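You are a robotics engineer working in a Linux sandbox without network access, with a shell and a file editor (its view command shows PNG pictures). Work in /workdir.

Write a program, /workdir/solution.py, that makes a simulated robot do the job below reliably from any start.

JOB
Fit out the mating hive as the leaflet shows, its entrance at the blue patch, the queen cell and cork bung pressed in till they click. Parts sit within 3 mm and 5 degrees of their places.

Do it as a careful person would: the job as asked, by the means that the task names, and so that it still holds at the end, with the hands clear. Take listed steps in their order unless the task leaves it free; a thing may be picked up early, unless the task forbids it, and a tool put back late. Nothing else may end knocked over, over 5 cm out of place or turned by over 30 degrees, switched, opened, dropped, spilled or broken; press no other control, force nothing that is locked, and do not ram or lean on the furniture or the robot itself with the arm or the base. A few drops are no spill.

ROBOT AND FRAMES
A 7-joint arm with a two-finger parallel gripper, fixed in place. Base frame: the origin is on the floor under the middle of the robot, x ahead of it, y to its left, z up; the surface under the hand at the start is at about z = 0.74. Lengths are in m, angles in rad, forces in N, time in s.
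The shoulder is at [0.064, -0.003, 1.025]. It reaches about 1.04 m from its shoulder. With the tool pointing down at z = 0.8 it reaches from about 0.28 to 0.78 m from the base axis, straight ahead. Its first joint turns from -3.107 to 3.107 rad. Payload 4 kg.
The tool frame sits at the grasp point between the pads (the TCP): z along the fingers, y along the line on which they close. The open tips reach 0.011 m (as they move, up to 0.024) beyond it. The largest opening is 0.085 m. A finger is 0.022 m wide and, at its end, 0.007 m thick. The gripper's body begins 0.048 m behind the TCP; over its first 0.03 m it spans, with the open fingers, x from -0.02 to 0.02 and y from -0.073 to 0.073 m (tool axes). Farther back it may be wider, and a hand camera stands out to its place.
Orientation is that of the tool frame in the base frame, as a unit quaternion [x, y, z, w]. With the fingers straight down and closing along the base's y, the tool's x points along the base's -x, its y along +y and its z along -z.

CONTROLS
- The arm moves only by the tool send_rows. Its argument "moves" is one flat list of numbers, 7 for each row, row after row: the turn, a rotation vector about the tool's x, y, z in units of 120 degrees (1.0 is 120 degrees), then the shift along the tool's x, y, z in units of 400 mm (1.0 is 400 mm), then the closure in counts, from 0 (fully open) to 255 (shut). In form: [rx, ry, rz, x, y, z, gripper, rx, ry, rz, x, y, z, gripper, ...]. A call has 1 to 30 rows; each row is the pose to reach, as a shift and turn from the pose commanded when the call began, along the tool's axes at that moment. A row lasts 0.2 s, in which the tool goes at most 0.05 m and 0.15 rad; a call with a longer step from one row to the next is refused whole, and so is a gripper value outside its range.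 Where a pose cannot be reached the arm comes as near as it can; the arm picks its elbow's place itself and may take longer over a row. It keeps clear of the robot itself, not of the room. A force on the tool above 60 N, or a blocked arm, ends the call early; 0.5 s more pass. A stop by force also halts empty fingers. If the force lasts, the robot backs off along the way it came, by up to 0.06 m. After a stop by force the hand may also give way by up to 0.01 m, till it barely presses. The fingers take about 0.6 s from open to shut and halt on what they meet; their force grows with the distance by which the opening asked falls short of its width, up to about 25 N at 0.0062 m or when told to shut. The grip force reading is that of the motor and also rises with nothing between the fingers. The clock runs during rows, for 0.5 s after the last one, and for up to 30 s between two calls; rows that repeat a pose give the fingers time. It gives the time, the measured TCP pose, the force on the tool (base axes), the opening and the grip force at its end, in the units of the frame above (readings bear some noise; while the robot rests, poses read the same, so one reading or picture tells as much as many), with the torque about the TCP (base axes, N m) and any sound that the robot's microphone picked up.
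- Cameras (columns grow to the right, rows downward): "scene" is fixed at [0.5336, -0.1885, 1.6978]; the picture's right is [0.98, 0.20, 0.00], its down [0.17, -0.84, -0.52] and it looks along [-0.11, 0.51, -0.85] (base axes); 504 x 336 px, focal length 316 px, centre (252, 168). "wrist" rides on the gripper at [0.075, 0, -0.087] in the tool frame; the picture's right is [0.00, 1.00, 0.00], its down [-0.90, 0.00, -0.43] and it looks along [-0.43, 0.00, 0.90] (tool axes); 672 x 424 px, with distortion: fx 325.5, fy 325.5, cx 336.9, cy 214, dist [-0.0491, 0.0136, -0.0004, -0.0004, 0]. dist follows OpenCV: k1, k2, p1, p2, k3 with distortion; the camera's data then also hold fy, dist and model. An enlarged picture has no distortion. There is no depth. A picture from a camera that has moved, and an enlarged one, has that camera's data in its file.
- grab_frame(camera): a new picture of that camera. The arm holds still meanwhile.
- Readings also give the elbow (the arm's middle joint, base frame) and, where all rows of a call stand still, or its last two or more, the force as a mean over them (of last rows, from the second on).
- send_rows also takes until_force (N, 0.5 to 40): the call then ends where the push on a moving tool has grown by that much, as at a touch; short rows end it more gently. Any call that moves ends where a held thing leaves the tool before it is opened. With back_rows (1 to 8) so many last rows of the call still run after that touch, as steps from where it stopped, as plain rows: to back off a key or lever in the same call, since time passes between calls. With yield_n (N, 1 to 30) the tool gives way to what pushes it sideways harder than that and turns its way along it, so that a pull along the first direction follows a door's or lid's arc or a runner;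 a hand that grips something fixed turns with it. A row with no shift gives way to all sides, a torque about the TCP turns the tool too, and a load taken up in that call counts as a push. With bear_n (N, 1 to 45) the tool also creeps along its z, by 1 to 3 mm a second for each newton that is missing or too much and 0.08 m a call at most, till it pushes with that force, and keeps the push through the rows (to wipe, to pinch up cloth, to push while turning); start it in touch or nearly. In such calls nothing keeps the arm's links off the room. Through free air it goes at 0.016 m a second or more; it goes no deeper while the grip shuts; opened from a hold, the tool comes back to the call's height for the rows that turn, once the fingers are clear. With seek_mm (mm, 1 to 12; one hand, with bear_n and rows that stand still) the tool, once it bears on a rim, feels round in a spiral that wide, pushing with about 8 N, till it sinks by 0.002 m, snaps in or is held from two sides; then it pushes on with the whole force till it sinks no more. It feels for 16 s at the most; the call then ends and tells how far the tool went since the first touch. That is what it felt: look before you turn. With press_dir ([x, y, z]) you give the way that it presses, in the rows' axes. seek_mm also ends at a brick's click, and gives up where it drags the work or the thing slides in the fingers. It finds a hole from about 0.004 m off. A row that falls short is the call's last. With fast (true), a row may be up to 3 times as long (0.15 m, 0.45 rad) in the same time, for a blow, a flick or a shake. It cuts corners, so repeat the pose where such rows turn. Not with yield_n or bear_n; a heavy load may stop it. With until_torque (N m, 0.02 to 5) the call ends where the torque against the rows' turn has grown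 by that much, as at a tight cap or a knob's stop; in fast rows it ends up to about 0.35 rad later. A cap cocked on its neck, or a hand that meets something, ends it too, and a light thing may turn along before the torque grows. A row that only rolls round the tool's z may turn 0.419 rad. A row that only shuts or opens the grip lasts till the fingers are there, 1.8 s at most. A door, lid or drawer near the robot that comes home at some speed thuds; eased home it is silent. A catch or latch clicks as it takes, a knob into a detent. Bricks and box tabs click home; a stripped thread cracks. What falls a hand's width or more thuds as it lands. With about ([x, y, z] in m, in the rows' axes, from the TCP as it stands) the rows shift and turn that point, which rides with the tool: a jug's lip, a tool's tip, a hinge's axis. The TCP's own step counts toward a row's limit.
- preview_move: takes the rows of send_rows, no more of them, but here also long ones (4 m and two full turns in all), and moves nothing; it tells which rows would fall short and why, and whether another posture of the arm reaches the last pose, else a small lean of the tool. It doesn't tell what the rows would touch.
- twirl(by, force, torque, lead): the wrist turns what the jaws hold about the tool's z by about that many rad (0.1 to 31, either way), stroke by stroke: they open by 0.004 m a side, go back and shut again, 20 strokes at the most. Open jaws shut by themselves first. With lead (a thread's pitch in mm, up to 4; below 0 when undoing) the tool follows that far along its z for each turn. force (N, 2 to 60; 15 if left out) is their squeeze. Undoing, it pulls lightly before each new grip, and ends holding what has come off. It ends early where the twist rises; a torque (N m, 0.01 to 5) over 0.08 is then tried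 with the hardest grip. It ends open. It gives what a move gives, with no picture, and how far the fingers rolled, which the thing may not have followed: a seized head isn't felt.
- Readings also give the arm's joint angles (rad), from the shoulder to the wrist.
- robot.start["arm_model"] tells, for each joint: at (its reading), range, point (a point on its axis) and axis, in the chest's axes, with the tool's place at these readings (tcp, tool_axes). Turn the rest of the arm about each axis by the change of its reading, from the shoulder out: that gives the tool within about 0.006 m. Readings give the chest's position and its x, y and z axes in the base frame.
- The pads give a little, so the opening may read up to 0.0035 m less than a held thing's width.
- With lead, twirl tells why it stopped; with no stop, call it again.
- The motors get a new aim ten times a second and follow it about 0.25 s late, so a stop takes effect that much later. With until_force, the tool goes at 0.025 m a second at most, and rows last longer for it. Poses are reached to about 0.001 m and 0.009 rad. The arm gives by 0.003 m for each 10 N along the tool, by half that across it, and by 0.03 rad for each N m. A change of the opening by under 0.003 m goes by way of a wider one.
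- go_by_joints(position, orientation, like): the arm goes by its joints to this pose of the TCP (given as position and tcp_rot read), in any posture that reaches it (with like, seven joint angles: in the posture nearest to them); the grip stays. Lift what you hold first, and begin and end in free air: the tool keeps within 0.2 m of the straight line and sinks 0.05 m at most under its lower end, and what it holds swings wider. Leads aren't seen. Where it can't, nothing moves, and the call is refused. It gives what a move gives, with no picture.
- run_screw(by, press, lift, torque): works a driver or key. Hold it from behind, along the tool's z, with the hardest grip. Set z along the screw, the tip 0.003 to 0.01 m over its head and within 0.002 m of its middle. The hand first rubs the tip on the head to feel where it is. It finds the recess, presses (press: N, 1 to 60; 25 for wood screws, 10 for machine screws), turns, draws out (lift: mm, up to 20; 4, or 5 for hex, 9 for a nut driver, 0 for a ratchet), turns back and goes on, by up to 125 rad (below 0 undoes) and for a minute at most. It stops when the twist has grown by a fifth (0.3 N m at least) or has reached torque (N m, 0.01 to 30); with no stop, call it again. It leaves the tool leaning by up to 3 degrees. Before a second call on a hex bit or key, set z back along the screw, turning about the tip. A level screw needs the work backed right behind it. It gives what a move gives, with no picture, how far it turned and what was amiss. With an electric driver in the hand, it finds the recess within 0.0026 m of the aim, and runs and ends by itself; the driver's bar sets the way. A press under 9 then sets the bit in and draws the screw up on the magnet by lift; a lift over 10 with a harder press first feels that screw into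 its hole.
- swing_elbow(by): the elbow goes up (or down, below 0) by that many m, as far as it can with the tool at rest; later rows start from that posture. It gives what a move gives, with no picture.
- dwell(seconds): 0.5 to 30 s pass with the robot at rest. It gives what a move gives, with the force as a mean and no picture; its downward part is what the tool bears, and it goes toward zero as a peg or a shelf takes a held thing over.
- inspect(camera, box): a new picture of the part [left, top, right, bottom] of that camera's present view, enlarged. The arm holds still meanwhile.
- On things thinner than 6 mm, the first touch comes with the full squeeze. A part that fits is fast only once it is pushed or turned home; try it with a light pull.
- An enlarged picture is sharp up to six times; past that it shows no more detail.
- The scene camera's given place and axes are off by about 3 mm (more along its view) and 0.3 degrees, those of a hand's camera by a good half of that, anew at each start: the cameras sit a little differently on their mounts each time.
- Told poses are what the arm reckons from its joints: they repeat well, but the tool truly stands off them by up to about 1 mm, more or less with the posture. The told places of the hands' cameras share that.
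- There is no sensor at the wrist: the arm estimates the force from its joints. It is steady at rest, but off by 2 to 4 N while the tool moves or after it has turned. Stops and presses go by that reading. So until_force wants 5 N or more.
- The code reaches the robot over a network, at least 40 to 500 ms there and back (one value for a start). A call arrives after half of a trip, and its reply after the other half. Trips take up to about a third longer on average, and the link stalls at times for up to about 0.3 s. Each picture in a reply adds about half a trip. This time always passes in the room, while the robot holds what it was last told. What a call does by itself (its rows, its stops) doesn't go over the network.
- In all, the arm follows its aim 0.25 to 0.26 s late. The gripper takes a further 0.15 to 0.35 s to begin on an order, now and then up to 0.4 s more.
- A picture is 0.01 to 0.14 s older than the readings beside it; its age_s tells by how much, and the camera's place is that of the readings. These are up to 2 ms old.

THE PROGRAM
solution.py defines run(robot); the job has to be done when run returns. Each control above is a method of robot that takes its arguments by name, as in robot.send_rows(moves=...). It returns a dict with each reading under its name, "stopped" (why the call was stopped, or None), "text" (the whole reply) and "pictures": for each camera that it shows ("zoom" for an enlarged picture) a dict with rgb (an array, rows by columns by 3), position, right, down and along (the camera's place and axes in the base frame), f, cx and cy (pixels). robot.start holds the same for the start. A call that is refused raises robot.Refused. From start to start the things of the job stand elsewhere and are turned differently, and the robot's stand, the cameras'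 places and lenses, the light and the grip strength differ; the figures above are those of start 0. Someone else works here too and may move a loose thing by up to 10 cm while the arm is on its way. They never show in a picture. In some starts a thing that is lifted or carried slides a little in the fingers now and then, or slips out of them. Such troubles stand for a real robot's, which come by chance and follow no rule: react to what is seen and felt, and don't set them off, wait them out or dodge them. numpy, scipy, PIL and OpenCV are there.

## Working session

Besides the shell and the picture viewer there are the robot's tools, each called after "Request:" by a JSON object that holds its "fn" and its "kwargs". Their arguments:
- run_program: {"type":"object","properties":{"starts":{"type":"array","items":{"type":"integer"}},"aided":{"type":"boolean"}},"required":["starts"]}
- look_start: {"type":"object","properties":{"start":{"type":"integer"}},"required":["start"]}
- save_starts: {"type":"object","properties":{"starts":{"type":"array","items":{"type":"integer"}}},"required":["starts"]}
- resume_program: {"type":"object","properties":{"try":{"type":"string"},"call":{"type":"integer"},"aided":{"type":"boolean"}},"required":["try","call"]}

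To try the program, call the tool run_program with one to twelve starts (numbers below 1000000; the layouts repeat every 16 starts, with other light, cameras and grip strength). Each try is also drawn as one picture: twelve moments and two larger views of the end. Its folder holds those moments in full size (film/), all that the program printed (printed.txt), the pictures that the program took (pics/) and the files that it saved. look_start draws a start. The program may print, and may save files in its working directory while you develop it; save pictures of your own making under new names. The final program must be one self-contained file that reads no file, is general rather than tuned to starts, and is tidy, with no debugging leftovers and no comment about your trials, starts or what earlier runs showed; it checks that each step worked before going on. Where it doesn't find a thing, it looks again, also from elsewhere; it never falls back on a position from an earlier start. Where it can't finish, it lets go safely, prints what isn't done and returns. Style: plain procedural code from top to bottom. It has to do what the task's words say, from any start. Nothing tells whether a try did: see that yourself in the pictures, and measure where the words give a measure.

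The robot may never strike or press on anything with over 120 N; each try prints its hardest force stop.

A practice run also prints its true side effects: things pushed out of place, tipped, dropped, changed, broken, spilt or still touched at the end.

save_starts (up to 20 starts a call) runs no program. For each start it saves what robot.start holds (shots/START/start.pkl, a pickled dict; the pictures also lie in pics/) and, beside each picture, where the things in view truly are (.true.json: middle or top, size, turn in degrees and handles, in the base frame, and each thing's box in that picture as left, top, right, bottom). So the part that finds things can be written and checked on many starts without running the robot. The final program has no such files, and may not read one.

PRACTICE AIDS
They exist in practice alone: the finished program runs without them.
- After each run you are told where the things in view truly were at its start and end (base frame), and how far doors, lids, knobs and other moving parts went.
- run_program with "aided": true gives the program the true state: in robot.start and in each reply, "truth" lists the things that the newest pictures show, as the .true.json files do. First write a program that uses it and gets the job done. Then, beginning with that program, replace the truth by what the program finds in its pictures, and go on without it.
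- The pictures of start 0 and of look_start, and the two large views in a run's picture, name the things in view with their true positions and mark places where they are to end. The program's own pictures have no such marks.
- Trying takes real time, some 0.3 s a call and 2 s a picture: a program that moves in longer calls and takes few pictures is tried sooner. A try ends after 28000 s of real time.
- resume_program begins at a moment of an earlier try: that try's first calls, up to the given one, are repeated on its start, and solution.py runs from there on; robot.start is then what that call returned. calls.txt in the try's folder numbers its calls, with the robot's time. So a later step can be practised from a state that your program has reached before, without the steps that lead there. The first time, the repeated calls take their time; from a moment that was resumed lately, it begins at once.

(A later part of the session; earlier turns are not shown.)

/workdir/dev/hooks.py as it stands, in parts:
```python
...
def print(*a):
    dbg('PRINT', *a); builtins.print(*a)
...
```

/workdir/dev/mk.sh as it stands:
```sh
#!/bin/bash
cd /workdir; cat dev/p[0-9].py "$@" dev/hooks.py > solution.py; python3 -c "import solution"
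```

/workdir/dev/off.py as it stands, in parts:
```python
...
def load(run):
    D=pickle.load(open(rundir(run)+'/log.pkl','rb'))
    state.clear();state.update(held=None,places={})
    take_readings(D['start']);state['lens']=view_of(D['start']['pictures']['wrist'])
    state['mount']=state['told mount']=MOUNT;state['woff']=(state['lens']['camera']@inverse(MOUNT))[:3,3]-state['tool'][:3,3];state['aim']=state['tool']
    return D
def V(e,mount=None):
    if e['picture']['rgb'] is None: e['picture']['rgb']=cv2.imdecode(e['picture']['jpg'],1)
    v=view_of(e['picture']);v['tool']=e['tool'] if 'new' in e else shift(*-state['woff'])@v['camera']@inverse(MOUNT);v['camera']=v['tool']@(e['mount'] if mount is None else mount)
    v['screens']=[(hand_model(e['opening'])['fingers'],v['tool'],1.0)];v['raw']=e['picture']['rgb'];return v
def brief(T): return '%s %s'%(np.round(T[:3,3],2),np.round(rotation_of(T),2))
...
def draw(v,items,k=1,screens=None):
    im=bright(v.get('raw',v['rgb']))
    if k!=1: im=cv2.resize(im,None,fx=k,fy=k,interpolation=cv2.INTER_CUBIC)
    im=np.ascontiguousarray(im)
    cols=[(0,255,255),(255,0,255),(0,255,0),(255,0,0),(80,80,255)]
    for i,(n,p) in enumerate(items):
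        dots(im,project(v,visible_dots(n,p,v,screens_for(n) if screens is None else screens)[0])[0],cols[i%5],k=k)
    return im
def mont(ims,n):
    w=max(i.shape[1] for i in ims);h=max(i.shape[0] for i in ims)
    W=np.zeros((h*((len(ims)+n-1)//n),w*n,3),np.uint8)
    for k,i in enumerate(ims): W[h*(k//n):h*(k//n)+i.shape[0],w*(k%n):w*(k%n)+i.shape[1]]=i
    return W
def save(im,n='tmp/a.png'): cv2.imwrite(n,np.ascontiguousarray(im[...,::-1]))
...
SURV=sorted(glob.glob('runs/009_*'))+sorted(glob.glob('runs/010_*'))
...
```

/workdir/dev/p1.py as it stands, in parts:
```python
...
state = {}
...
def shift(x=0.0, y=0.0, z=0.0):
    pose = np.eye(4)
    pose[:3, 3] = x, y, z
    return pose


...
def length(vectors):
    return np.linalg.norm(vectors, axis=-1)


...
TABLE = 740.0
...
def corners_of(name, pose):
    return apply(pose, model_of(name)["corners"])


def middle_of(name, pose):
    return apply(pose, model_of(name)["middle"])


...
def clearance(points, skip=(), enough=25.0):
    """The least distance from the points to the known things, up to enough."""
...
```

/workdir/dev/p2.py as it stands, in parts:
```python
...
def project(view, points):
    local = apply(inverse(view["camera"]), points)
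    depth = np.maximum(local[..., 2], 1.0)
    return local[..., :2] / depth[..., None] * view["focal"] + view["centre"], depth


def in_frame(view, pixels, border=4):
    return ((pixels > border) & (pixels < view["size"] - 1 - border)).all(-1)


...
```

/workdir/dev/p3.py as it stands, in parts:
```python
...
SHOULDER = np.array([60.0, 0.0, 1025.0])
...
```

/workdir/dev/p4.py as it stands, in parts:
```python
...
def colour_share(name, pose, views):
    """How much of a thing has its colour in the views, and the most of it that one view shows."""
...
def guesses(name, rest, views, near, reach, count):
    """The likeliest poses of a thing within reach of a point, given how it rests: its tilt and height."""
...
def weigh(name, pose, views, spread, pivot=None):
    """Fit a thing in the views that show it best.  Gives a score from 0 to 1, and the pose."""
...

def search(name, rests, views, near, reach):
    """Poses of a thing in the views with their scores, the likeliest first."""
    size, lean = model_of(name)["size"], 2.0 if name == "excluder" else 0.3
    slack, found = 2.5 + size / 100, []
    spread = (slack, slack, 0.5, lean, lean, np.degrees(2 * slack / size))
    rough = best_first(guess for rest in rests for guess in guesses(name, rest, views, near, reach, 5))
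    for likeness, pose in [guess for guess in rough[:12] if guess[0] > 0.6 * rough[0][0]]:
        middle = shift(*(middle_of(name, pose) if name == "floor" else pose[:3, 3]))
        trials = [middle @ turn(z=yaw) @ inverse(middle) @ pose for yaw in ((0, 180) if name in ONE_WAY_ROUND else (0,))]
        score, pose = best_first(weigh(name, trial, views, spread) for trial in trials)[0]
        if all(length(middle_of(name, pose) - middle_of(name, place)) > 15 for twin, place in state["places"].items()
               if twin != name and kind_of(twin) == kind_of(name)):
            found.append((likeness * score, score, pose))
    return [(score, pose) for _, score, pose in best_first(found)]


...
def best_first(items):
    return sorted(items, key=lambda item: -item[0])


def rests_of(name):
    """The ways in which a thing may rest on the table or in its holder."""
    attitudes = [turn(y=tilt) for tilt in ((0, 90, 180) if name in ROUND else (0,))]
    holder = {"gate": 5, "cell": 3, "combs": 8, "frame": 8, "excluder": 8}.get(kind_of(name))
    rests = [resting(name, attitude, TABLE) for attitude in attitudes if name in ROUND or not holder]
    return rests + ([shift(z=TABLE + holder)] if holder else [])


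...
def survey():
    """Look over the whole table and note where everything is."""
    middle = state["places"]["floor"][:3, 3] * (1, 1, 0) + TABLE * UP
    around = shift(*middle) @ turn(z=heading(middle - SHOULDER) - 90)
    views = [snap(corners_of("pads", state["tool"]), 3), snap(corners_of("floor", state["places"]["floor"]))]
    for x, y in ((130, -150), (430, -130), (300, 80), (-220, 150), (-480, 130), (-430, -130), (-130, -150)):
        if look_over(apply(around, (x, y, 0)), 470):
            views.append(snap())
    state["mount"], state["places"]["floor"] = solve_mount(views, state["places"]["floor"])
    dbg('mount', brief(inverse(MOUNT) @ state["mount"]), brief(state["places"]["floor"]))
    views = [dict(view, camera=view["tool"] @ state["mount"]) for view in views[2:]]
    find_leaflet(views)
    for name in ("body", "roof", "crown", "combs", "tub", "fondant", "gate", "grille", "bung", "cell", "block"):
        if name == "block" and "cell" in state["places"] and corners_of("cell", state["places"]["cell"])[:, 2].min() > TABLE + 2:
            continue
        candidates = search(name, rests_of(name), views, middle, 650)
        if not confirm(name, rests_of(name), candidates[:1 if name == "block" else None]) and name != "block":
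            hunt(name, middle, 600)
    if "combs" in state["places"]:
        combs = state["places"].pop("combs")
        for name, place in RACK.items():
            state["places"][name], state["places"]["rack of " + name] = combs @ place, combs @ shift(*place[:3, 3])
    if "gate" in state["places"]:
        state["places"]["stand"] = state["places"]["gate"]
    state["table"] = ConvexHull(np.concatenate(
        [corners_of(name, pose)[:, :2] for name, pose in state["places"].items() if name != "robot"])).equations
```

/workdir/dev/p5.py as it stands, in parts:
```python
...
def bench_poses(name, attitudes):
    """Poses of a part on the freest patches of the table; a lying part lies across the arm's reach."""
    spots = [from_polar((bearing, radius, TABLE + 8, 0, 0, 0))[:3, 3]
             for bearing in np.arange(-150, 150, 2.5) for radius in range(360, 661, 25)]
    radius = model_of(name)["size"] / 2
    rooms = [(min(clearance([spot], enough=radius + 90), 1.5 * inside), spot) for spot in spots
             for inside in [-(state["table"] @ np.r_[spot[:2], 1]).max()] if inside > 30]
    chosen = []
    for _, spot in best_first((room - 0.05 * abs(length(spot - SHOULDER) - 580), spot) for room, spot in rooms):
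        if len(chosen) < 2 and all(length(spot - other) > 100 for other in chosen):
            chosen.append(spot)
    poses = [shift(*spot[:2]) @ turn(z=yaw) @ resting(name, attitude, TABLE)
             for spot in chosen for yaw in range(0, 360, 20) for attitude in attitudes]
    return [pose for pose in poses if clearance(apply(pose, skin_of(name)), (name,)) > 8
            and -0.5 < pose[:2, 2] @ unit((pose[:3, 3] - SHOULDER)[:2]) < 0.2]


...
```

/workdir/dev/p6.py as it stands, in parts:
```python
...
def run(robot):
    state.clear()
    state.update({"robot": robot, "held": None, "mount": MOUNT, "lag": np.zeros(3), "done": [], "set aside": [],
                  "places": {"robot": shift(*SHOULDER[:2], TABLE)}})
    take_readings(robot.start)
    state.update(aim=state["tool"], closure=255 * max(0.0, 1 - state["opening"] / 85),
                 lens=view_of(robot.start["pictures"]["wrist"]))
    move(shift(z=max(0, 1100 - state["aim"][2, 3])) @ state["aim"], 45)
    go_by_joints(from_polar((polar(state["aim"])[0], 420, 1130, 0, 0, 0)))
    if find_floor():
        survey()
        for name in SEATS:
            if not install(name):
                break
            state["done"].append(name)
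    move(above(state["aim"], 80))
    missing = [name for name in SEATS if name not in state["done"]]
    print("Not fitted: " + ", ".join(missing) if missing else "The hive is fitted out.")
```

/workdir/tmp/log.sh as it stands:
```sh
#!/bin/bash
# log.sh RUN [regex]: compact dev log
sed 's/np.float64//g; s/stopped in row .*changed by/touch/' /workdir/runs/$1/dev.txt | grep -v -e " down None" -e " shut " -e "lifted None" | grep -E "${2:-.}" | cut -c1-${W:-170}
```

```bash
cd /workdir && echo "import resource;print(resource.getrusage(0).ru_maxrss//1024,'MB')" >> tmp/srch.py; export OMP_NUM_THREADS=1 OPENBLAS_NUM_THREADS=1; (python3 tmp/srch.py 0,1,2,3 'floor body roof crown tub fondant combs gate grille bung cell block' > tmp/o1 2>&1 &  python3 tmp/srch.py 4,5,6,7 'floor body roof crown tub fondant combs gate grille bung cell block' > tmp/o2; wait); cat tmp/o1 tmp/o2; cat > tmp/t.py <<'E'
exec(open('/workdir/dev/off.py').read())
C=pickle.load(open('tmp/cal3.pkl','rb'));LAY=pickle.load(open('tmp/lay.pkl','rb'))
k=8;r=SURV[k];D=load(r);m,h=C[r];views=[V(e,m) for e in D['log'][5:]]
state['places']={q:p for q,p in LAY[k].items() if q not in('cell','block')}
T=LAY[k]['cell'];print(brief(T))
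for s,p in search('cell',rests_of('cell'),views,h[:3,3],600): print(round(s,2),brief(p))
ims=[]
for v in views:
    q=project(v,middle_of('cell',T))[0]
    if in_frame(v,q,10):
        im=draw(v,[],k=1);im=cv2.getRectSubPix(im,(100,100),tuple(map(float,q)));ims.append(cv2.resize(im,None,fx=4,fy=4))
save(mont(ims,4))
E
python3 tmp/t.py
```

```text
 0 flo 81/57  bod 65/51  roo 80/61  cro 82/58  tub 70/43  fon 72/37  com 80/65  gat 49/34  gri 46/43  bun 63/30  cel 52/30  blo  0/24! 26s
 1 flo 87/60  bod 65/45  roo 84/61  cro 84/53  tub 63/30  fon 80/34  com 81/66  gat 46/35  gri 49/51! bun 57/20  cel 45/38  blo 94/12  23s
 2 flo 70/46  bod 51/ 0  roo 77/64  cro 70/47  tub 45/23  fon 64/46  com 65/55  gat 41/29  gri 32/37! bun 65/ 0  cel 30/23  blo 73/29  23s
 3 flo 78/44  bod 55/30  roo 83/67  cro 85/53  tub 68/26  fon 80/49  com 75/65  gat 46/31  gri 39/35  bun 61/ 0  cel  0/27! blo 82/35  18s
246 MB
 4 flo 83/61  bod 67/ 0  roo 66/55  cro 85/54  tub 72/ 0  fon 74/39  com 83/67  gat 47/35  gri 45/38  bun 64/ 0  cel 69/28  blo 88/16  20s
 5 flo 68/48  bod 50/41  roo 64/52  cro 77/54  tub 48/ 0  fon 53/35  com 65/55  gat 37/17  gri 40/31  bun 67/16  cel 36/18  blo  0/36! 20s
 6 flo 84/49  bod 56/45  roo 83/65  cro 77/53  tub 56/33  fon 75/53  com 79/66  gat 46/29  gri 46/30  bun 57/30  cel 45/28  blo  0/30! 25s
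 7 flo 75/53  bod 52/39  roo 76/63  cro 76/49  tub 49/30  fon 67/33  com 73/63  gat 42/27  gri 35/ 0  bun 66/ 0  cel 69/23  blo 74/18  22s
246 MB
[481. 191. 778.] [179.66  10.99  -0.  ]
0.29 [168.83 430.7  739.98] [  -0.      0.   -115.68]
0.28 [1017.58  144.49  740.01] [ -0.01  -0.   167.11]
0.09 [474.67 176.16 751.98] [-123.51    7.86  123.52]
0.03 [439.25 148.84 751.97] [-65.46  71.65  65.46]
0.01 [424.17 152.2  752.01] [-46.45  81.04  46.45]
0.0 [366.66 332.48 752.  ] [ 5.89 89.86 -5.89]
0.0 [366.66 318.98 752.  ] [ 5.89 89.86 -5.89]
0.0 [774.   9. 740.] [  0.     0.   102.86]
0.0 [772.5   7.5 743. ] [  0.     0.   102.86]
```

View /workdir/tmp/a.png

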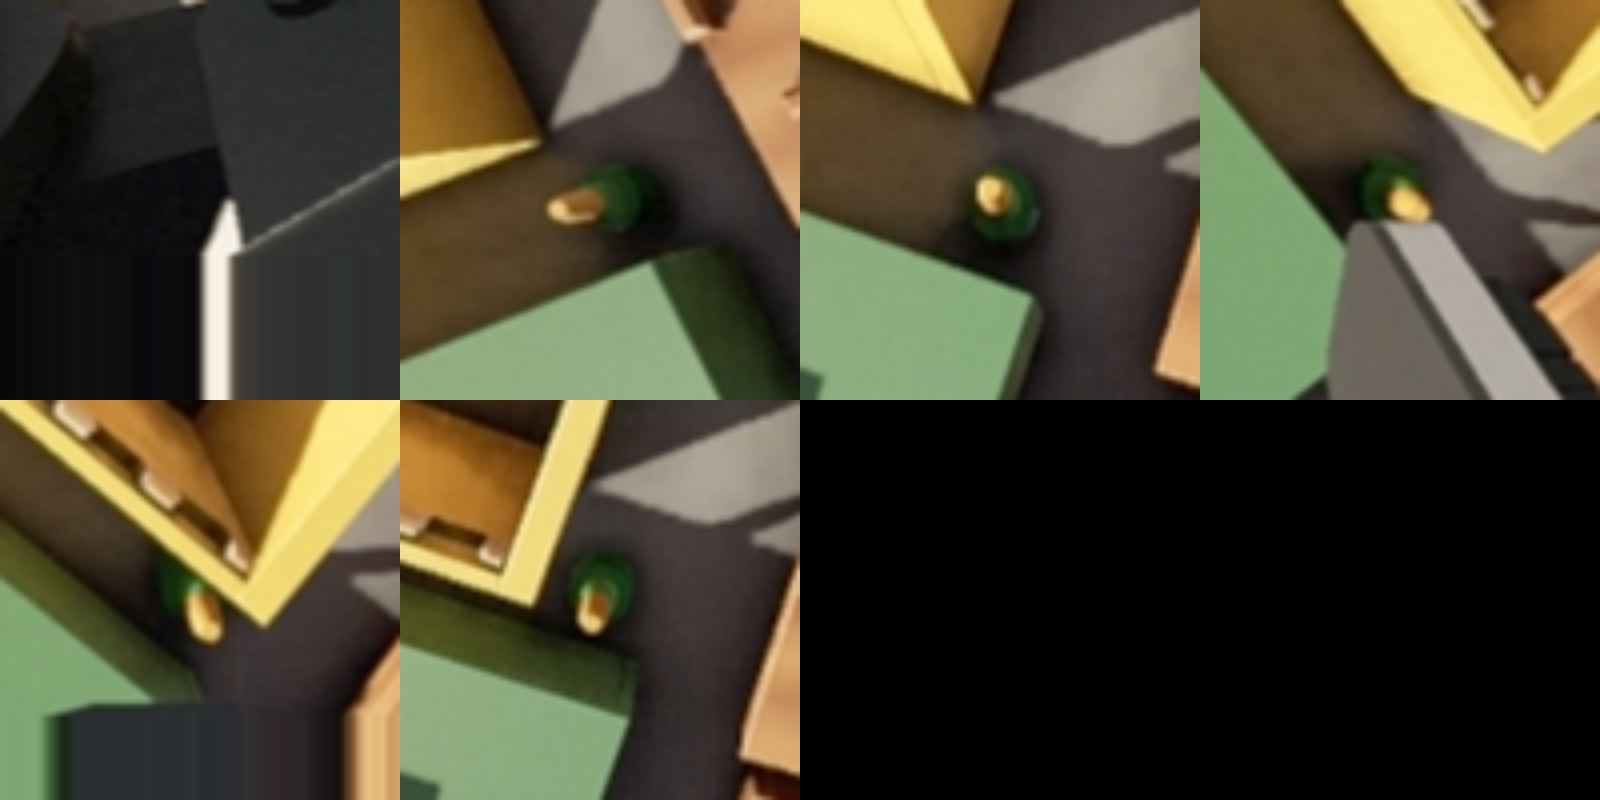

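```bash
cd /workdir && export OMP_NUM_THREADS=1 OPENBLAS_NUM_THREADS=1; cat > tmp/t.py <<'E'
exec(open('/workdir/dev/off.py').read())
C=pickle.load(open('tmp/cal3.pkl','rb'));LAY=pickle.load(open('tmp/lay.pkl','rb'))
for k in (8,3,2,1):
  r=SURV[k];D=load(r);m,h=C[r];views=[V(e,m) for e in D['log'][5:]]
  state['places']={q:p for q,p in LAY[k].items() if q not in('cell','block')}
  T=LAY[k]['cell'];print(k,brief(T))
  for rest in rests_of('cell'):
    print('  ',[(round(float(s),2),round(length(middle_of('cell',p)-middle_of('cell',T)))) for s,p in guesses('cell',rest,views,h[:3,3],600,5)])
  print(weigh('cell',T,views,(3,3,.5,.3,.3,5))[0],colour_share('cell',T,views))
E
python3 tmp/t.py
```

```text
8 [481. 191. 778.] [179.66  10.99  -0.  ]
   [(0.22, 345), (0.22, 538), (0.22, 396), (0.2, 392), (0.2, 387)]
   [(0.35, 27), (0.34, 46), (0.33, 169), (0.33, 53), (0.32, 158)]
   [(0.21, 2), (0.19, 559), (0.18, 38), (0.18, 410), (0.16, 369)]
   [(0.22, 344), (0.21, 535), (0.2, 390), (0.2, 386), (0.19, 352)]
0.31594733692612115 (0.45475910693301996, np.float64(1.0))
3 [235. 579. 778.] [161.78  78.91  -0.  ]
   [(0.3, 460), (0.28, 385), (0.27, 471), (0.26, 522), (0.25, 478)]
   [(0.5, 377), (0.48, 512), (0.47, 520), (0.45, 505), (0.43, 373)]
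   [(0.27, 6), (0.25, 384), (0.22, 524), (0.19, 524), (0.19, 519)]
   [(0.3, 463), (0.28, 387), (0.26, 381), (0.25, 522), (0.24, 474)]
0.2875079962897285 (0.440324449594438, np.float64(1.0))
2 [363.  70. 778.] [ 85.89 158.19  -0.  ]
   [(0.22, 340), (0.22, 423), (0.21, 356), (0.19, 351), (0.18, 353)]
   [(0.45, 11), (0.45, 13), (0.44, 13), (0.42, 15), (0.42, 352)]
   [(0.33, 0), (0.17, 10), (0.17, 367), (0.17, 366), (0.15, 208)]
   [(0.23, 422), (0.22, 340), (0.22, 357), (0.2, 351), (0.18, 350)]
0.29692677758407154 (0.6024915062287656, np.float64(1.0))
1 [308. 355. 778.] [-99.35 150.1    0.  ]
   [(0.23, 6), (0.21, 173), (0.21, 413), (0.2, 4), (0.18, 10)]
   [(0.41, 11), (0.41, 11), (0.4, 14), (0.4, 12), (0.39, 13)]
   [(0.37, 1), (0.2, 10), (0.19, 11), (0.18, 9), (0.17, 8)]
   [(0.23, 174), (0.2, 5), (0.19, 415), (0.18, 182), (0.18, 8)]
0.45763500443921334 (0.5823529411764706, np.float64(1.0))
```

```bash
cd /workdir && python3 - <<'E'
s=open('dev/p4.py').read()
s=s.replace('''    rough = best_first(guess for rest in rests for guess in guesses(name, rest, views, near, reach, 5))
    for likeness, pose in [guess for guess in rough[:12] if guess[0] > 0.6 * rough[0][0]]:
''','''    rough = [guesses(name, rest, views, near, reach, 5) for rest in rests]
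    for likeness, pose in [guess for group in rough for guess in group if guess[0] > 0.6 * group[0][0]]:
''')
s=s.replace('''            found.append((likeness * score, score, pose))
''','''            found.append((likeness * score * (1.0 if on_table(middle_of(name, pose)) > -60 else 0.6), score, pose))
''')
s=s.replace('''def search(name''','''def on_table(point):
    """How far a point lies inside the part of the table that is known to bear things."""
    return -(state["table"] @ np.r_[point[:2], 1]).max()


def search(name''')
s=s.replace('''    for name in ("body", "roof", "crown", "combs", "tub", "fondant", "gate", "grille", "bung", "cell", "block"):
''','''    for name in ("body", "roof", "crown", "combs", "tub", "fondant", "gate", "grille", "bung", "cell", "block"):
        if name == "bung":
            state["table"] = ConvexHull(np.concatenate(
                [corners_of(thing, pose)[:, :2] for thing, pose in state["places"].items() if thing != "robot"])).equations
''')
a=s.index('    state["table"] = ConvexHull(np.concatenate(\n        [corners_of(name')
s=s[:a]+'\n\n'
open('dev/p4.py','w').write(s)
s=open('dev/p5.py').read()
s=s.replace('''    rooms = [(min(clearance([spot], enough=radius + 90), 1.5 * inside), spot) for spot in spots
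             for inside in [-(state["table"] @ np.r_[spot[:2], 1]).max()] if inside > 30]''','''    rooms = [(min(clearance([spot], enough=radius + 90), 1.5 * on_table(spot)), spot) for spot in spots if on_table(spot) > 30]''')
open('dev/p5.py','w').write(s)
s=open('dev/p6.py').read()
s=s.replace('''"places": {"robot": shift(*SHOULDER[:2], TABLE)}})''','''"places": {"robot": shift(*SHOULDER[:2], TABLE)}, "table": np.zeros((1, 3))})''')
open('dev/p6.py','w').write(s)
s=open('dev/off.py').read()
s=s.replace("state.update(held=None,places={})","state.update(held=None,places={},table=np.zeros((1,3)))")
open('dev/off.py','w').write(s)
E
tail -c 600 dev/p4.py; dev/mk.sh
```

```text
l"])[:, 2].min() > TABLE + 2:
            continue
        candidates = search(name, rests_of(name), views, middle, 650)
        if not confirm(name, rests_of(name), candidates[:1 if name == "block" else None]) and name != "block":
            hunt(name, middle, 600)
    if "combs" in state["places"]:
        combs = state["places"].pop("combs")
        for name, place in RACK.items():
            state["places"][name], state["places"]["rack of " + name] = combs @ place, combs @ shift(*place[:3, 3])
    if "gate" in state["places"]:
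        state["places"]["stand"] = state["places"]["gate"]
```

Request:
{"fn": "run_program", "kwargs": {"starts": [49,51,52,53,54,55,58,63], "aided": true}}

```text
start 49: the program ran to its end; ended at 857 s after 437 calls; force stops 0; side effects: none; picture: runs/016_start49/film.png
truly, at the start (base frame, m): hive body middle [0.271, 0.647, 0.79], turned -44.0 degrees; floor grille middle [0.238, 0.383, 0.748], turned -49.0 degrees; feeder tub middle [0.47, 0.197, 0.786], turned -53.0 degrees; comb frame middle [0.615, 0.311, 0.788], turned -45.0 degrees; fondant block middle [0.395, 0.269, 0.78], turned -50.0 degrees; comb frame middle [0.644, 0.283, 0.788], turned -45.0 degrees; comb frame middle [0.672, 0.254, 0.788], turned -45.0 degrees; comb frame middle [0.7, 0.226, 0.788], turned -45.0 degrees; entrance gate middle [0.304, 0.297, 0.771], turned -45.0 degrees; comb frame middle [0.728, 0.198, 0.788], turned -45.0 degrees; crown board middle [0.632, 0.07, 0.753], turned -47.0 degrees; hive roof middle [0.113, 0.562, 0.769], turned -45.0 degrees; queen excluder middle [0.762, 0.164, 0.796], turned -45.0 degrees; queen cell middle [0.308, 0.355, 0.759], turned 67.0 degrees; cork bung middle [0.39, 0.349, 0.75], turned 159.0 degrees
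truly, at the end (base frame, m): hive body middle [0.474, 0.444, 0.82], turned -45.0 degrees; floor grille middle [0.453, 0.474, 0.772], turned -45.0 degrees; feeder tub middle [0.47, 0.197, 0.786], turned -53.0 degrees; comb frame middle [0.615, 0.311, 0.788], turned -45.0 degrees; fondant block middle [0.395, 0.269, 0.78], turned -50.0 degrees; comb frame middle [0.644, 0.283, 0.788], turned -45.0 degrees; comb frame middle [0.672, 0.254, 0.788], turned -45.0 degrees; comb frame middle [0.7, 0.226, 0.788], turned -45.0 degrees; entrance gate middle [0.402, 0.422, 0.796], turned -45.0 degrees; comb frame middle [0.728, 0.198, 0.788], turned -45.0 degrees; crown board middle [0.632, 0.07, 0.753], turned -47.0 degrees; hive roof middle [0.113, 0.562, 0.769], turned -45.0 degrees; queen excluder middle [0.758, 0.158, 0.807], turned -45.0 degrees; queen cell middle [0.308, 0.355, 0.759], turned 67.0 degrees; cork bung middle [0.39, 0.349, 0.75], turned 159.0 degrees; leaflet middle [0.689, 0.563, 0.873], turned -52.0 degrees
Not fitted: excluder, tub, fondant, frame 1, frame 2, frame 3, frame 4, frame 5, crown, cell, bung, roof

start 51: the program ran to its end; ended at 911 s after 594 calls; force stops 0; side effects: none; picture: runs/016_start51/film.png
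truly, at the start (base frame, m): hive body middle [0.241, 0.764, 0.79], turned -46.0 degrees; floor grille middle [0.226, 0.416, 0.748], turned -49.0 degrees; feeder tub middle [0.446, 0.209, 0.786], turned -48.0 degrees; comb frame middle [0.58, 0.346, 0.788], turned -45.0 degrees; fondant block middle [0.369, 0.329, 0.78], turned -62.0 degrees; comb frame middle [0.608, 0.318, 0.788], turned -45.0 degrees; comb frame middle [0.636, 0.29, 0.788], turned -45.0 degrees; comb frame middle [0.665, 0.261, 0.788], turned -45.0 degrees; entrance gate middle [0.269, 0.332, 0.771], turned -45.0 degrees; comb frame middle [0.693, 0.233, 0.788], turned -45.0 degrees; crown board middle [0.615, 0.072, 0.753], turned -38.0 degrees; hive roof middle [0.07, 0.641, 0.769], turned -41.0 degrees; queen excluder middle [0.726, 0.2, 0.796], turned -45.0 degrees; queen cell middle [0.235, 0.579, 0.759], turned -128.0 degrees; cork bung middle [0.453, 0.65, 0.75], turned 95.0 degrees
truly, at the end (base frame, m): hive body middle [0.437, 0.481, 0.82], turned -45.0 degrees; entrance gate middle [0.365, 0.459, 0.796], turned -45.0 degrees; crown board middle [0.44, 0.483, 0.877], turned -45.0 degrees; hive roof middle [0.07, 0.641, 0.769], turned -41.0 degrees; queen cell middle [0.405, 0.518, 0.871], turned -91.0 degrees; cork bung middle [0.505, 0.419, 0.88], turned 69.0 degrees
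Not fitted: roof

start 52: the program ran to its end; ended at 755 s after 463 calls; force stops 0; side effects: none; picture: runs/016_start52/film.png
truly, at the start (base frame, m): hive body middle [0.332, 0.832, 0.79], turned -27.0 degrees; floor grille middle [0.232, 0.414, 0.748], turned -55.0 degrees; feeder tub middle [0.435, 0.191, 0.786], turned -49.0 degrees; comb frame middle [0.615, 0.311, 0.788], turned -45.0 degrees; fondant block middle [0.381, 0.243, 0.78], turned -47.0 degrees; comb frame middle [0.644, 0.283, 0.788], turned -45.0 degrees; comb frame middle [0.672, 0.254, 0.788], turned -45.0 degrees; comb frame middle [0.7, 0.226, 0.788], turned -45.0 degrees; entrance gate middle [0.304, 0.297, 0.771], turned -45.0 degrees; comb frame middle [0.728, 0.198, 0.788], turned -45.0 degrees; crown board middle [0.593, 0.066, 0.753], turned -45.0 degrees; hive roof middle [0.111, 0.606, 0.769], turned -48.0 degrees; queen excluder middle [0.762, 0.164, 0.796], turned -45.0 degrees; queen cell middle [0.33, 0.416, 0.759], turned -45.0 degrees; cork bung middle [0.374, 0.338, 0.75], turned -4.0 degrees
truly, at the end (base frame, m): hive body middle [0.474, 0.447, 0.82], turned -45.0 degrees; floor grille middle [0.452, 0.474, 0.772], turned -45.0 degrees; feeder tub middle [0.542, 0.384, 0.816], turned -45.0 degrees; comb frame middle [0.408, 0.516, 0.833], turned -42.0 degrees; fondant block middle [0.541, 0.383, 0.814], turned -45.0 degrees; comb frame middle [0.644, 0.283, 0.788], turned -45.0 degrees; comb frame middle [0.672, 0.254, 0.788], turned -45.0 degrees; comb frame middle [0.7, 0.226, 0.788], turned -45.0 degrees; entrance gate middle [0.402, 0.424, 0.796], turned -45.0 degrees; comb frame middle [0.728, 0.198, 0.788], turned -45.0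 degrees; crown board middle [0.593, 0.066, 0.753], turned -45.0 degrees; hive roof middle [0.111, 0.606, 0.769], turned -48.0 degrees; queen excluder middle [0.518, 0.409, 0.818], turned -45.0 degrees; queen cell middle [0.33, 0.416, 0.759], turned -45.0 degrees; cork bung middle [0.374, 0.338, 0.75], turned -4.0 degrees; leaflet middle [0.669, 0.565, 0.873], turned -51.0 degrees
Not fitted: frame 1, frame 2, frame 3, frame 4, frame 5, crown, cell, bung, roof

start 53: the program ran to its end; ended at 801 s after 537 calls; force stops 0; side effects: none; picture: runs/016_start53/film.png
truly, at the start (base frame, m): hive body middle [0.604, 0.423, 0.79], turned 9.0 degrees; floor grille middle [0.282, 0.144, 0.748], turned -95.0 degrees; feeder tub middle [0.335, -0.135, 0.786], turned -99.0 degrees; comb frame middle [0.505, -0.165, 0.788], turned -90.0 degrees; fondant block middle [0.339, -0.032, 0.78], turned -76.0 degrees; comb frame middle [0.505, -0.205, 0.788], turned -90.0 degrees; comb frame middle [0.505, -0.245, 0.788], turned -90.0 degrees; comb frame middle [0.505, -0.285, 0.788], turned -90.0 degrees; entrance gate middle [0.275, 0.045, 0.771], turned -90.0 degrees; comb frame middle [0.505, -0.325, 0.788], turned -90.0 degrees; crown board middle [0.332, -0.335, 0.753], turned -81.0 degrees; hive roof middle [0.321, 0.369, 0.769], turned 83.0 degrees; queen excluder middle [0.505, -0.372, 0.796], turned -90.0 degrees; queen cell middle [0.36, 0.145, 0.762], turned 0.0 degrees; cork bung middle [0.358, 0.047, 0.75], turned -69.0 degrees
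truly, at the end (base frame, m): hive body middle [0.5, 0.031, 0.82], turned -90.0 degrees; entrance gate middle [0.434, 0.065, 0.796], turned 90.0 degrees; hive roof middle [0.504, 0.032, 0.891], turned 90.0 degrees; leaflet middle [0.759, 0.052, 0.873], turned -98.0 degrees
The hive is fitted out.

start 54: the program ran to its end; ended at 931 s after 534 calls; force stops 0; side effects: none; picture: runs/016_start54/film.png
truly, at the start (base frame, m): hive body middle [0.218, 0.747, 0.79], turned -42.0 degrees; floor grille middle [0.156, 0.445, 0.748], turned 49.0 degrees; feeder tub middle [0.368, 0.283, 0.786], turned -45.0 degrees; comb frame middle [0.545, 0.382, 0.788], turned -45.0 degrees; fondant block middle [0.334, 0.345, 0.78], turned -53.0 degrees; comb frame middle [0.573, 0.353, 0.788], turned -45.0 degrees; comb frame middle [0.601, 0.325, 0.788], turned -45.0 degrees; comb frame middle [0.629, 0.297, 0.788], turned -45.0 degrees; entrance gate middle [0.233, 0.368, 0.771], turned -45.0 degrees; comb frame middle [0.658, 0.269, 0.788], turned -45.0 degrees; crown board middle [0.52, 0.165, 0.753], turned -51.0 degrees; hive roof middle [0.044, 0.652, 0.769], turned -47.0 degrees; queen excluder middle [0.691, 0.235, 0.796], turned -45.0 degrees; queen cell middle [0.223, 0.498, 0.762], turned 45.0 degrees; cork bung middle [0.317, 0.425, 0.75], turned -33.0 degrees
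truly, at the end (base frame, m): hive body middle [0.402, 0.516, 0.82], turned -45.0 degrees; entrance gate middle [0.33, 0.495, 0.796], turned -45.0 degrees; hive roof middle [0.406, 0.519, 0.891], turned -45.0 degrees; leaflet middle [0.555, 0.701, 0.873], turned -43.0 degrees
The hive is fitted out.

start 55: the program ran to its end; ended at 403 s after 259 calls; force stops 0; side effects: none; picture: runs/016_start55/film.png
truly, at the start (base frame, m): hive body middle [0.24, 0.836, 0.79], turned -115.0 degrees; floor grille middle [0.169, 0.387, 0.748], turned -29.0 degrees; feeder tub middle [0.359, 0.21, 0.786], turned -54.0 degrees; comb frame middle [0.544, 0.311, 0.788], turned -45.0 degrees; fondant block middle [0.309, 0.269, 0.78], turned -46.0 degrees; comb frame middle [0.573, 0.283, 0.788], turned -45.0 degrees; comb frame middle [0.601, 0.255, 0.788], turned -45.0 degrees; comb frame middle [0.629, 0.226, 0.788], turned -45.0 degrees; entrance gate middle [0.233, 0.297, 0.771], turned -45.0 degrees; comb frame middle [0.658, 0.198, 0.788], turned -45.0 degrees; crown board middle [0.527, 0.091, 0.753], turned -44.0 degrees; hive roof middle [0.046, 0.62, 0.769], turned -49.0 degrees; queen excluder middle [0.691, 0.165, 0.796], turned -45.0 degrees; queen cell middle [0.209, 0.462, 0.759], turned -158.0 degrees; cork bung middle [0.304, 0.34, 0.75], turned 46.0 degrees
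truly, at the end (base frame, m): hive body middle [0.41, 0.454, 0.82], turned 135.0 degrees; floor grille middle [0.381, 0.473, 0.772], turned -45.0 degrees; feeder tub middle [0.359, 0.21, 0.786], turned -54.0 degrees; comb frame middle [0.544, 0.311, 0.788], turned -45.0 degrees; fondant block middle [0.309, 0.269, 0.78], turned -46.0 degrees; comb frame middle [0.573, 0.283, 0.788], turned -45.0 degrees; comb frame middle [0.601, 0.255, 0.788], turned -45.0 degrees; comb frame middle [0.629, 0.226, 0.788], turned -45.0 degrees; entrance gate middle [0.331, 0.425, 0.796], turned -45.0 degrees; comb frame middle [0.658, 0.198, 0.788], turned -45.0 degrees; crown board middle [0.527, 0.091, 0.753], turned -44.0 degrees; hive roof middle [0.046, 0.62, 0.769], turned -49.0 degrees; queen excluder middle [0.453, 0.404, 0.772], turned 137.0 degrees; queen cell middle [0.209, 0.462, 0.759], turned -158.0 degrees; cork bung middle [0.304, 0.34, 0.75], turned 46.0 degrees; leaflet middle [0.62, 0.643, 0.873], turned -33.0 degrees
Not fitted: excluder, tub, fondant, frame 1, frame 2, frame 3, frame 4, frame 5, crown, cell, bung, roof

start 58: the program ran to its end; ended at 548 s after 350 calls; force stops 0; side effects: none; picture: runs/016_start58/film.png
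truly, at the start (base frame, m): hive body middle [0.596, 0.391, 0.79], turned 86.0 degrees; floor grille middle [0.343, 0.141, 0.748], turned -101.0 degrees; feeder tub middle [0.354, -0.195, 0.786], turned -117.0 degrees; comb frame middle [0.555, -0.215, 0.788], turned -90.0 degrees; fondant block middle [0.387, -0.072, 0.78], turned -136.0 degrees; comb frame middle [0.555, -0.255, 0.788], turned -90.0 degrees; comb frame middle [0.555, -0.295, 0.788], turned -90.0 degrees; comb frame middle [0.555, -0.335, 0.788], turned -90.0 degrees; comb frame middle [0.555, -0.375, 0.788], turned -90.0 degrees; crown board middle [0.374, -0.446, 0.753], turned -97.0 degrees; hive roof middle [0.379, 0.372, 0.769], turned 89.0 degrees; queen excluder middle [0.555, -0.422, 0.796], turned -90.0 degrees; queen cell middle [0.45, 0.133, 0.759], turned -10.0 degrees; cork bung middle [0.405, 0.023, 0.75], turned 4.0 degrees
truly, at the end (base frame, m): hive body middle [0.55, -0.02, 0.82], turned -90.0 degrees; floor grille middle [0.555, 0.016, 0.772], turned -90.0 degrees; feeder tub middle [0.354, -0.195, 0.786], turned -117.0 degrees; comb frame middle [0.555, -0.215, 0.788], turned -90.0 degrees; fondant block middle [0.617, 0.355, 0.78], turned -56.0 degrees; comb frame middle [0.555, -0.255, 0.788], turned -90.0 degrees; comb frame middle [0.555, -0.295, 0.788], turned -90.0 degrees; comb frame middle [0.555, -0.335, 0.788], turned -90.0 degrees; comb frame middle [0.555, -0.375, 0.788], turned -90.0 degrees; crown board middle [0.374, -0.446, 0.753], turned -97.0 degrees; hive roof middle [0.379, 0.372, 0.769], turned 89.0 degrees; queen excluder middle [0.555, -0.422, 0.796], turned -90.0 degrees; queen cell middle [0.45, 0.133, 0.759], turned -10.0 degrees; cork bung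 middle [0.405, 0.023, 0.75], turned 4.0 degrees; leaflet middle [0.843, 0.029, 0.873], turned -81.0 degrees
Not fitted: excluder, tub, fondant, frame 1, frame 2, frame 3, frame 4, frame 5, crown, cell, bung, roof

start 63: the program ran to its end; ended at 1032 s after 571 calls; force stops 0; side effects: none; picture: runs/016_start63/film.png
truly, at the start (base frame, m): hive body middle [0.171, 0.718, 0.79], turned -59.0 degrees; floor grille middle [0.174, 0.375, 0.748], turned -45.0 degrees; feeder tub middle [0.426, 0.127, 0.786], turned 133.0 degrees; comb frame middle [0.545, 0.311, 0.788], turned -45.0 degrees; fondant block middle [0.358, 0.248, 0.78], turned -87.0 degrees; comb frame middle [0.573, 0.283, 0.788], turned -45.0 degrees; comb frame middle [0.601, 0.254, 0.788], turned -45.0 degrees; comb frame middle [0.629, 0.226, 0.788], turned -45.0 degrees; entrance gate middle [0.233, 0.297, 0.771], turned -45.0 degrees; comb frame middle [0.658, 0.198, 0.788], turned -45.0 degrees; crown board middle [0.61, -0.018, 0.753], turned 141.0 degrees; hive roof middle [0.048, 0.547, 0.769], turned -45.0 degrees; queen excluder middle [0.691, 0.164, 0.796], turned -45.0 degrees; queen cell middle [0.206, 0.466, 0.752], turned -133.0 degrees; cork bung middle [0.298, 0.347, 0.75], turned 12.0 degrees
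truly, at the end (base frame, m): hive body middle [0.403, 0.447, 0.82], turned -45.0 degrees; hive roof middle [0.405, 0.45, 0.891], turned -45.0 degrees; leaflet middle [0.685, 0.545, 0.873], turned -65.0 degrees
The hive is fitted out.
```

```bash
cd /workdir; for s in 49 51 52 53 54 55 58 63; do echo == $s; W=210 tmp/log.sh 016_start$s "LOST|FIND AG|USAGE|left the|felt|LEAFLET|thud" | head -14; done
```

```text
== 49
[34 54s p10] LEAFLET [ 60.3 231.7 -29.9] [-0.1   0.1  -7.35]
[189 377s p39]  felt round [ 4.6 -2.6 -2.5] [-0.34  0.35 -0.09] [ 2.5 -2.6  6.8] False
[203 417s p41]  felt round [  9.4   1.2 -89. ] [ 0.34  1.75 -0.83] [5.3 6.2 6.8] False
[217 452s p43]  felt round [ 11.5   1.9 -88.9] [ 0.5   0.12 -0.27] [2.5 5.  6.9] False
[231 488s p45]  felt round [ 13.2  -2.2 -89.2] [ 0.74  0.24 -3.67] [-0.5  3.9  8.9] False
[245 524s p47]  felt round [ 15.4   0.9 -87.1] [0.1  0.2  0.58] [1.7 0.2 8.9] False
[258 557s p49]  felt round [ 13.6   0.7 -99. ] [ 0.44 -0.39 -1.87] [-1.6  0.8  8.6] False
[267 575s p49] FIND AGAIN excluder [763.7 170.2 768.2] [  1.94   2.33 -44.49]
[283 598s p54] FIND AGAIN excluder [777.1 160.8 748. ] [ -2.18   1.2  136.67]
[408 803s p94] FIND AGAIN excluder [659.2 175.4 748. ] [   0.03    0.12 -135.08]
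[430 842s p99] FIND AGAIN excluder [664.  173.6 748. ] [  -0.89    0.71 -134.84]
[437 857s p101] USAGE 254 MB 88 s cpu
== 51
[34 48s p10] LEAFLET [ 64.  275.4 -29.8] [-0.07  0.07  2.  ]
[121 213s p29] FIND AGAIN bung [179.2 444.5 741.1] [-0.01 -0.03 69.01]
[308 498s p57]  felt round [ 1.6 -0.5 -8.4] [ 0.27 -3.17 -0.12] [-1.5  1.   1.1] False
[339 544s p62]  felt round [ 0.4  0.3 -1. ] [ 0.03  1.02 -0.2 ] [1.5 0.1 1.3] False
[370 593s p67]  felt round [ 0.2 -1.  -1.2] [0.12 2.36 0.17] [ 0.5 -0.6  0.9] False
[401 638s p72]  felt round [ 0.7 -0.3 -1.1] [ 0.2   0.89 -0.06] [ 3.  -0.4  2.6] False
[489 773s p84] FIND AGAIN cell [525.8 164.8 752.8] [ 61.57 -73.69  61.86]
[594 910s p94] USAGE 256 MB 96 s cpu
== 52
[34 47s p10] LEAFLET [ 53.2 217.9 -29.1] [-0.16  0.07 -6.51]
[280 465s p50]  felt round [ 2.7  1.8 -6.1] [ 1.2   0.12 -0.41] [-1.1 -1.6  0.8] False
[290 480s p52] FIND AGAIN frame 1 [409.2 520.6 794.7] [  0.34   1.23 -44.64]
[328 539s p61] FIND AGAIN frame 1 [547.8 473.7 747.8] [-0.04 -0.01 45.22]
[342 559s p65] FIND AGAIN frame 1 [551.6 472.  748. ] [ 0.04 -0.11 45.1 ]
[385 632s p73] FIND AGAIN frame 1 [547.6 473.3 747.9] [   0.68    0.19 -134.87]
[413 675s p79] FIND AGAIN frame 1 [554.7 466.6 747.9] [-0.04  0.   45.22]
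[442 721s p85] FIND AGAIN frame 1 [539.6 481.3 747.9] [  -0.02   -0.02 -134.8 ]
[463 755s p89] USAGE 254 MB 80 s cpu
== 53
[35 49s p10] LEAFLET [-21.7 254.3 -29. ] [-0.11  0.   -8.11]
[109 185s p26] FIND AGAIN body [602.4 427.7 739.3] [-0.14  0.2   8.69]
[537 801s p86] USAGE 250 MB 84 s cpu
== 54
[34 55s p10] LEAFLET [-22.5 234.4 -30.2] [-0.07  0.06  1.77]
[202 376s p40] FIND AGAIN tub [367.7 282.9 740.2] [  0.02  -0.05 -44.98]
[348 617s p62]  felt round [ 0.   0.5 -0.8] [-0.15  2.37  0.32] [0.8 0.9 1.5] False
[407 714s p71]  felt round [ 0.5 -0.4 -1.4] [-0.29 -0.68 -0.19] [ 0.8 -0.7 -0.5] False
[534 931s p88] USAGE 252 MB 83 s cpu
== 55
[34 47s p10] LEAFLET [ 13.  288.2 -29.5] [-0.1  -0.04 11.75]
[197 325s p39] FIND AGAIN excluder [445.8 408.2 770.1] [  0.12   0.11 -45.2 ]
[259 403s p59] USAGE 252 MB 57 s cpu
== 58
[35 50s p10] LEAFLET [-39.4 289.6 -29. ] [-0.08  0.03  9.54]
[125 232s p28]  felt round [0.1 0.4 0.8] [-0.19  0.38  0.98] [ 0.3 -0.2 -1.9] False
[156 279s p32] FIND AGAIN fondant [616.6 354.4 740.9] [ -0.12   0.23 -56.11]
[189 329s p39]  felt round [ 1.8  0.1 -1.6] [ 0.29 -0.62  0.04] [ 0.3  1.3 -0.9] False
[205 354s p42] FIND AGAIN excluder [ 555.  -418.4  747.9] [  2.46   2.51 -89.86]
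[350 548s p89] USAGE 247 MB 72 s cpu
== 63
[34 55s p10] LEAFLET [128.1 265.  -29.3] [ -0.02   0.02 -19.94]
[309 552s p55]  felt round [-0.1  0.4 -1.9] [0.01 0.65 0.29] [0.1 0.9 1.1] False
[344 621s p61]  felt round [ 3.3 -0.5 -1.3] [-0.13 -2.99 -0.4 ] [ 0.  -2.   1.1] False
[379 690s p67]  felt round [ 4.6  0.2 -1.2] [-0.32 -3.08  1.12] [-1.1 -2.2 -0.2] False
[474 865s p80] FIND AGAIN cell [566.9  42.  752.4] [ 64.21  72.49 -64.44]
[571 1032s p94] USAGE 250 MB 93 s cpu
```

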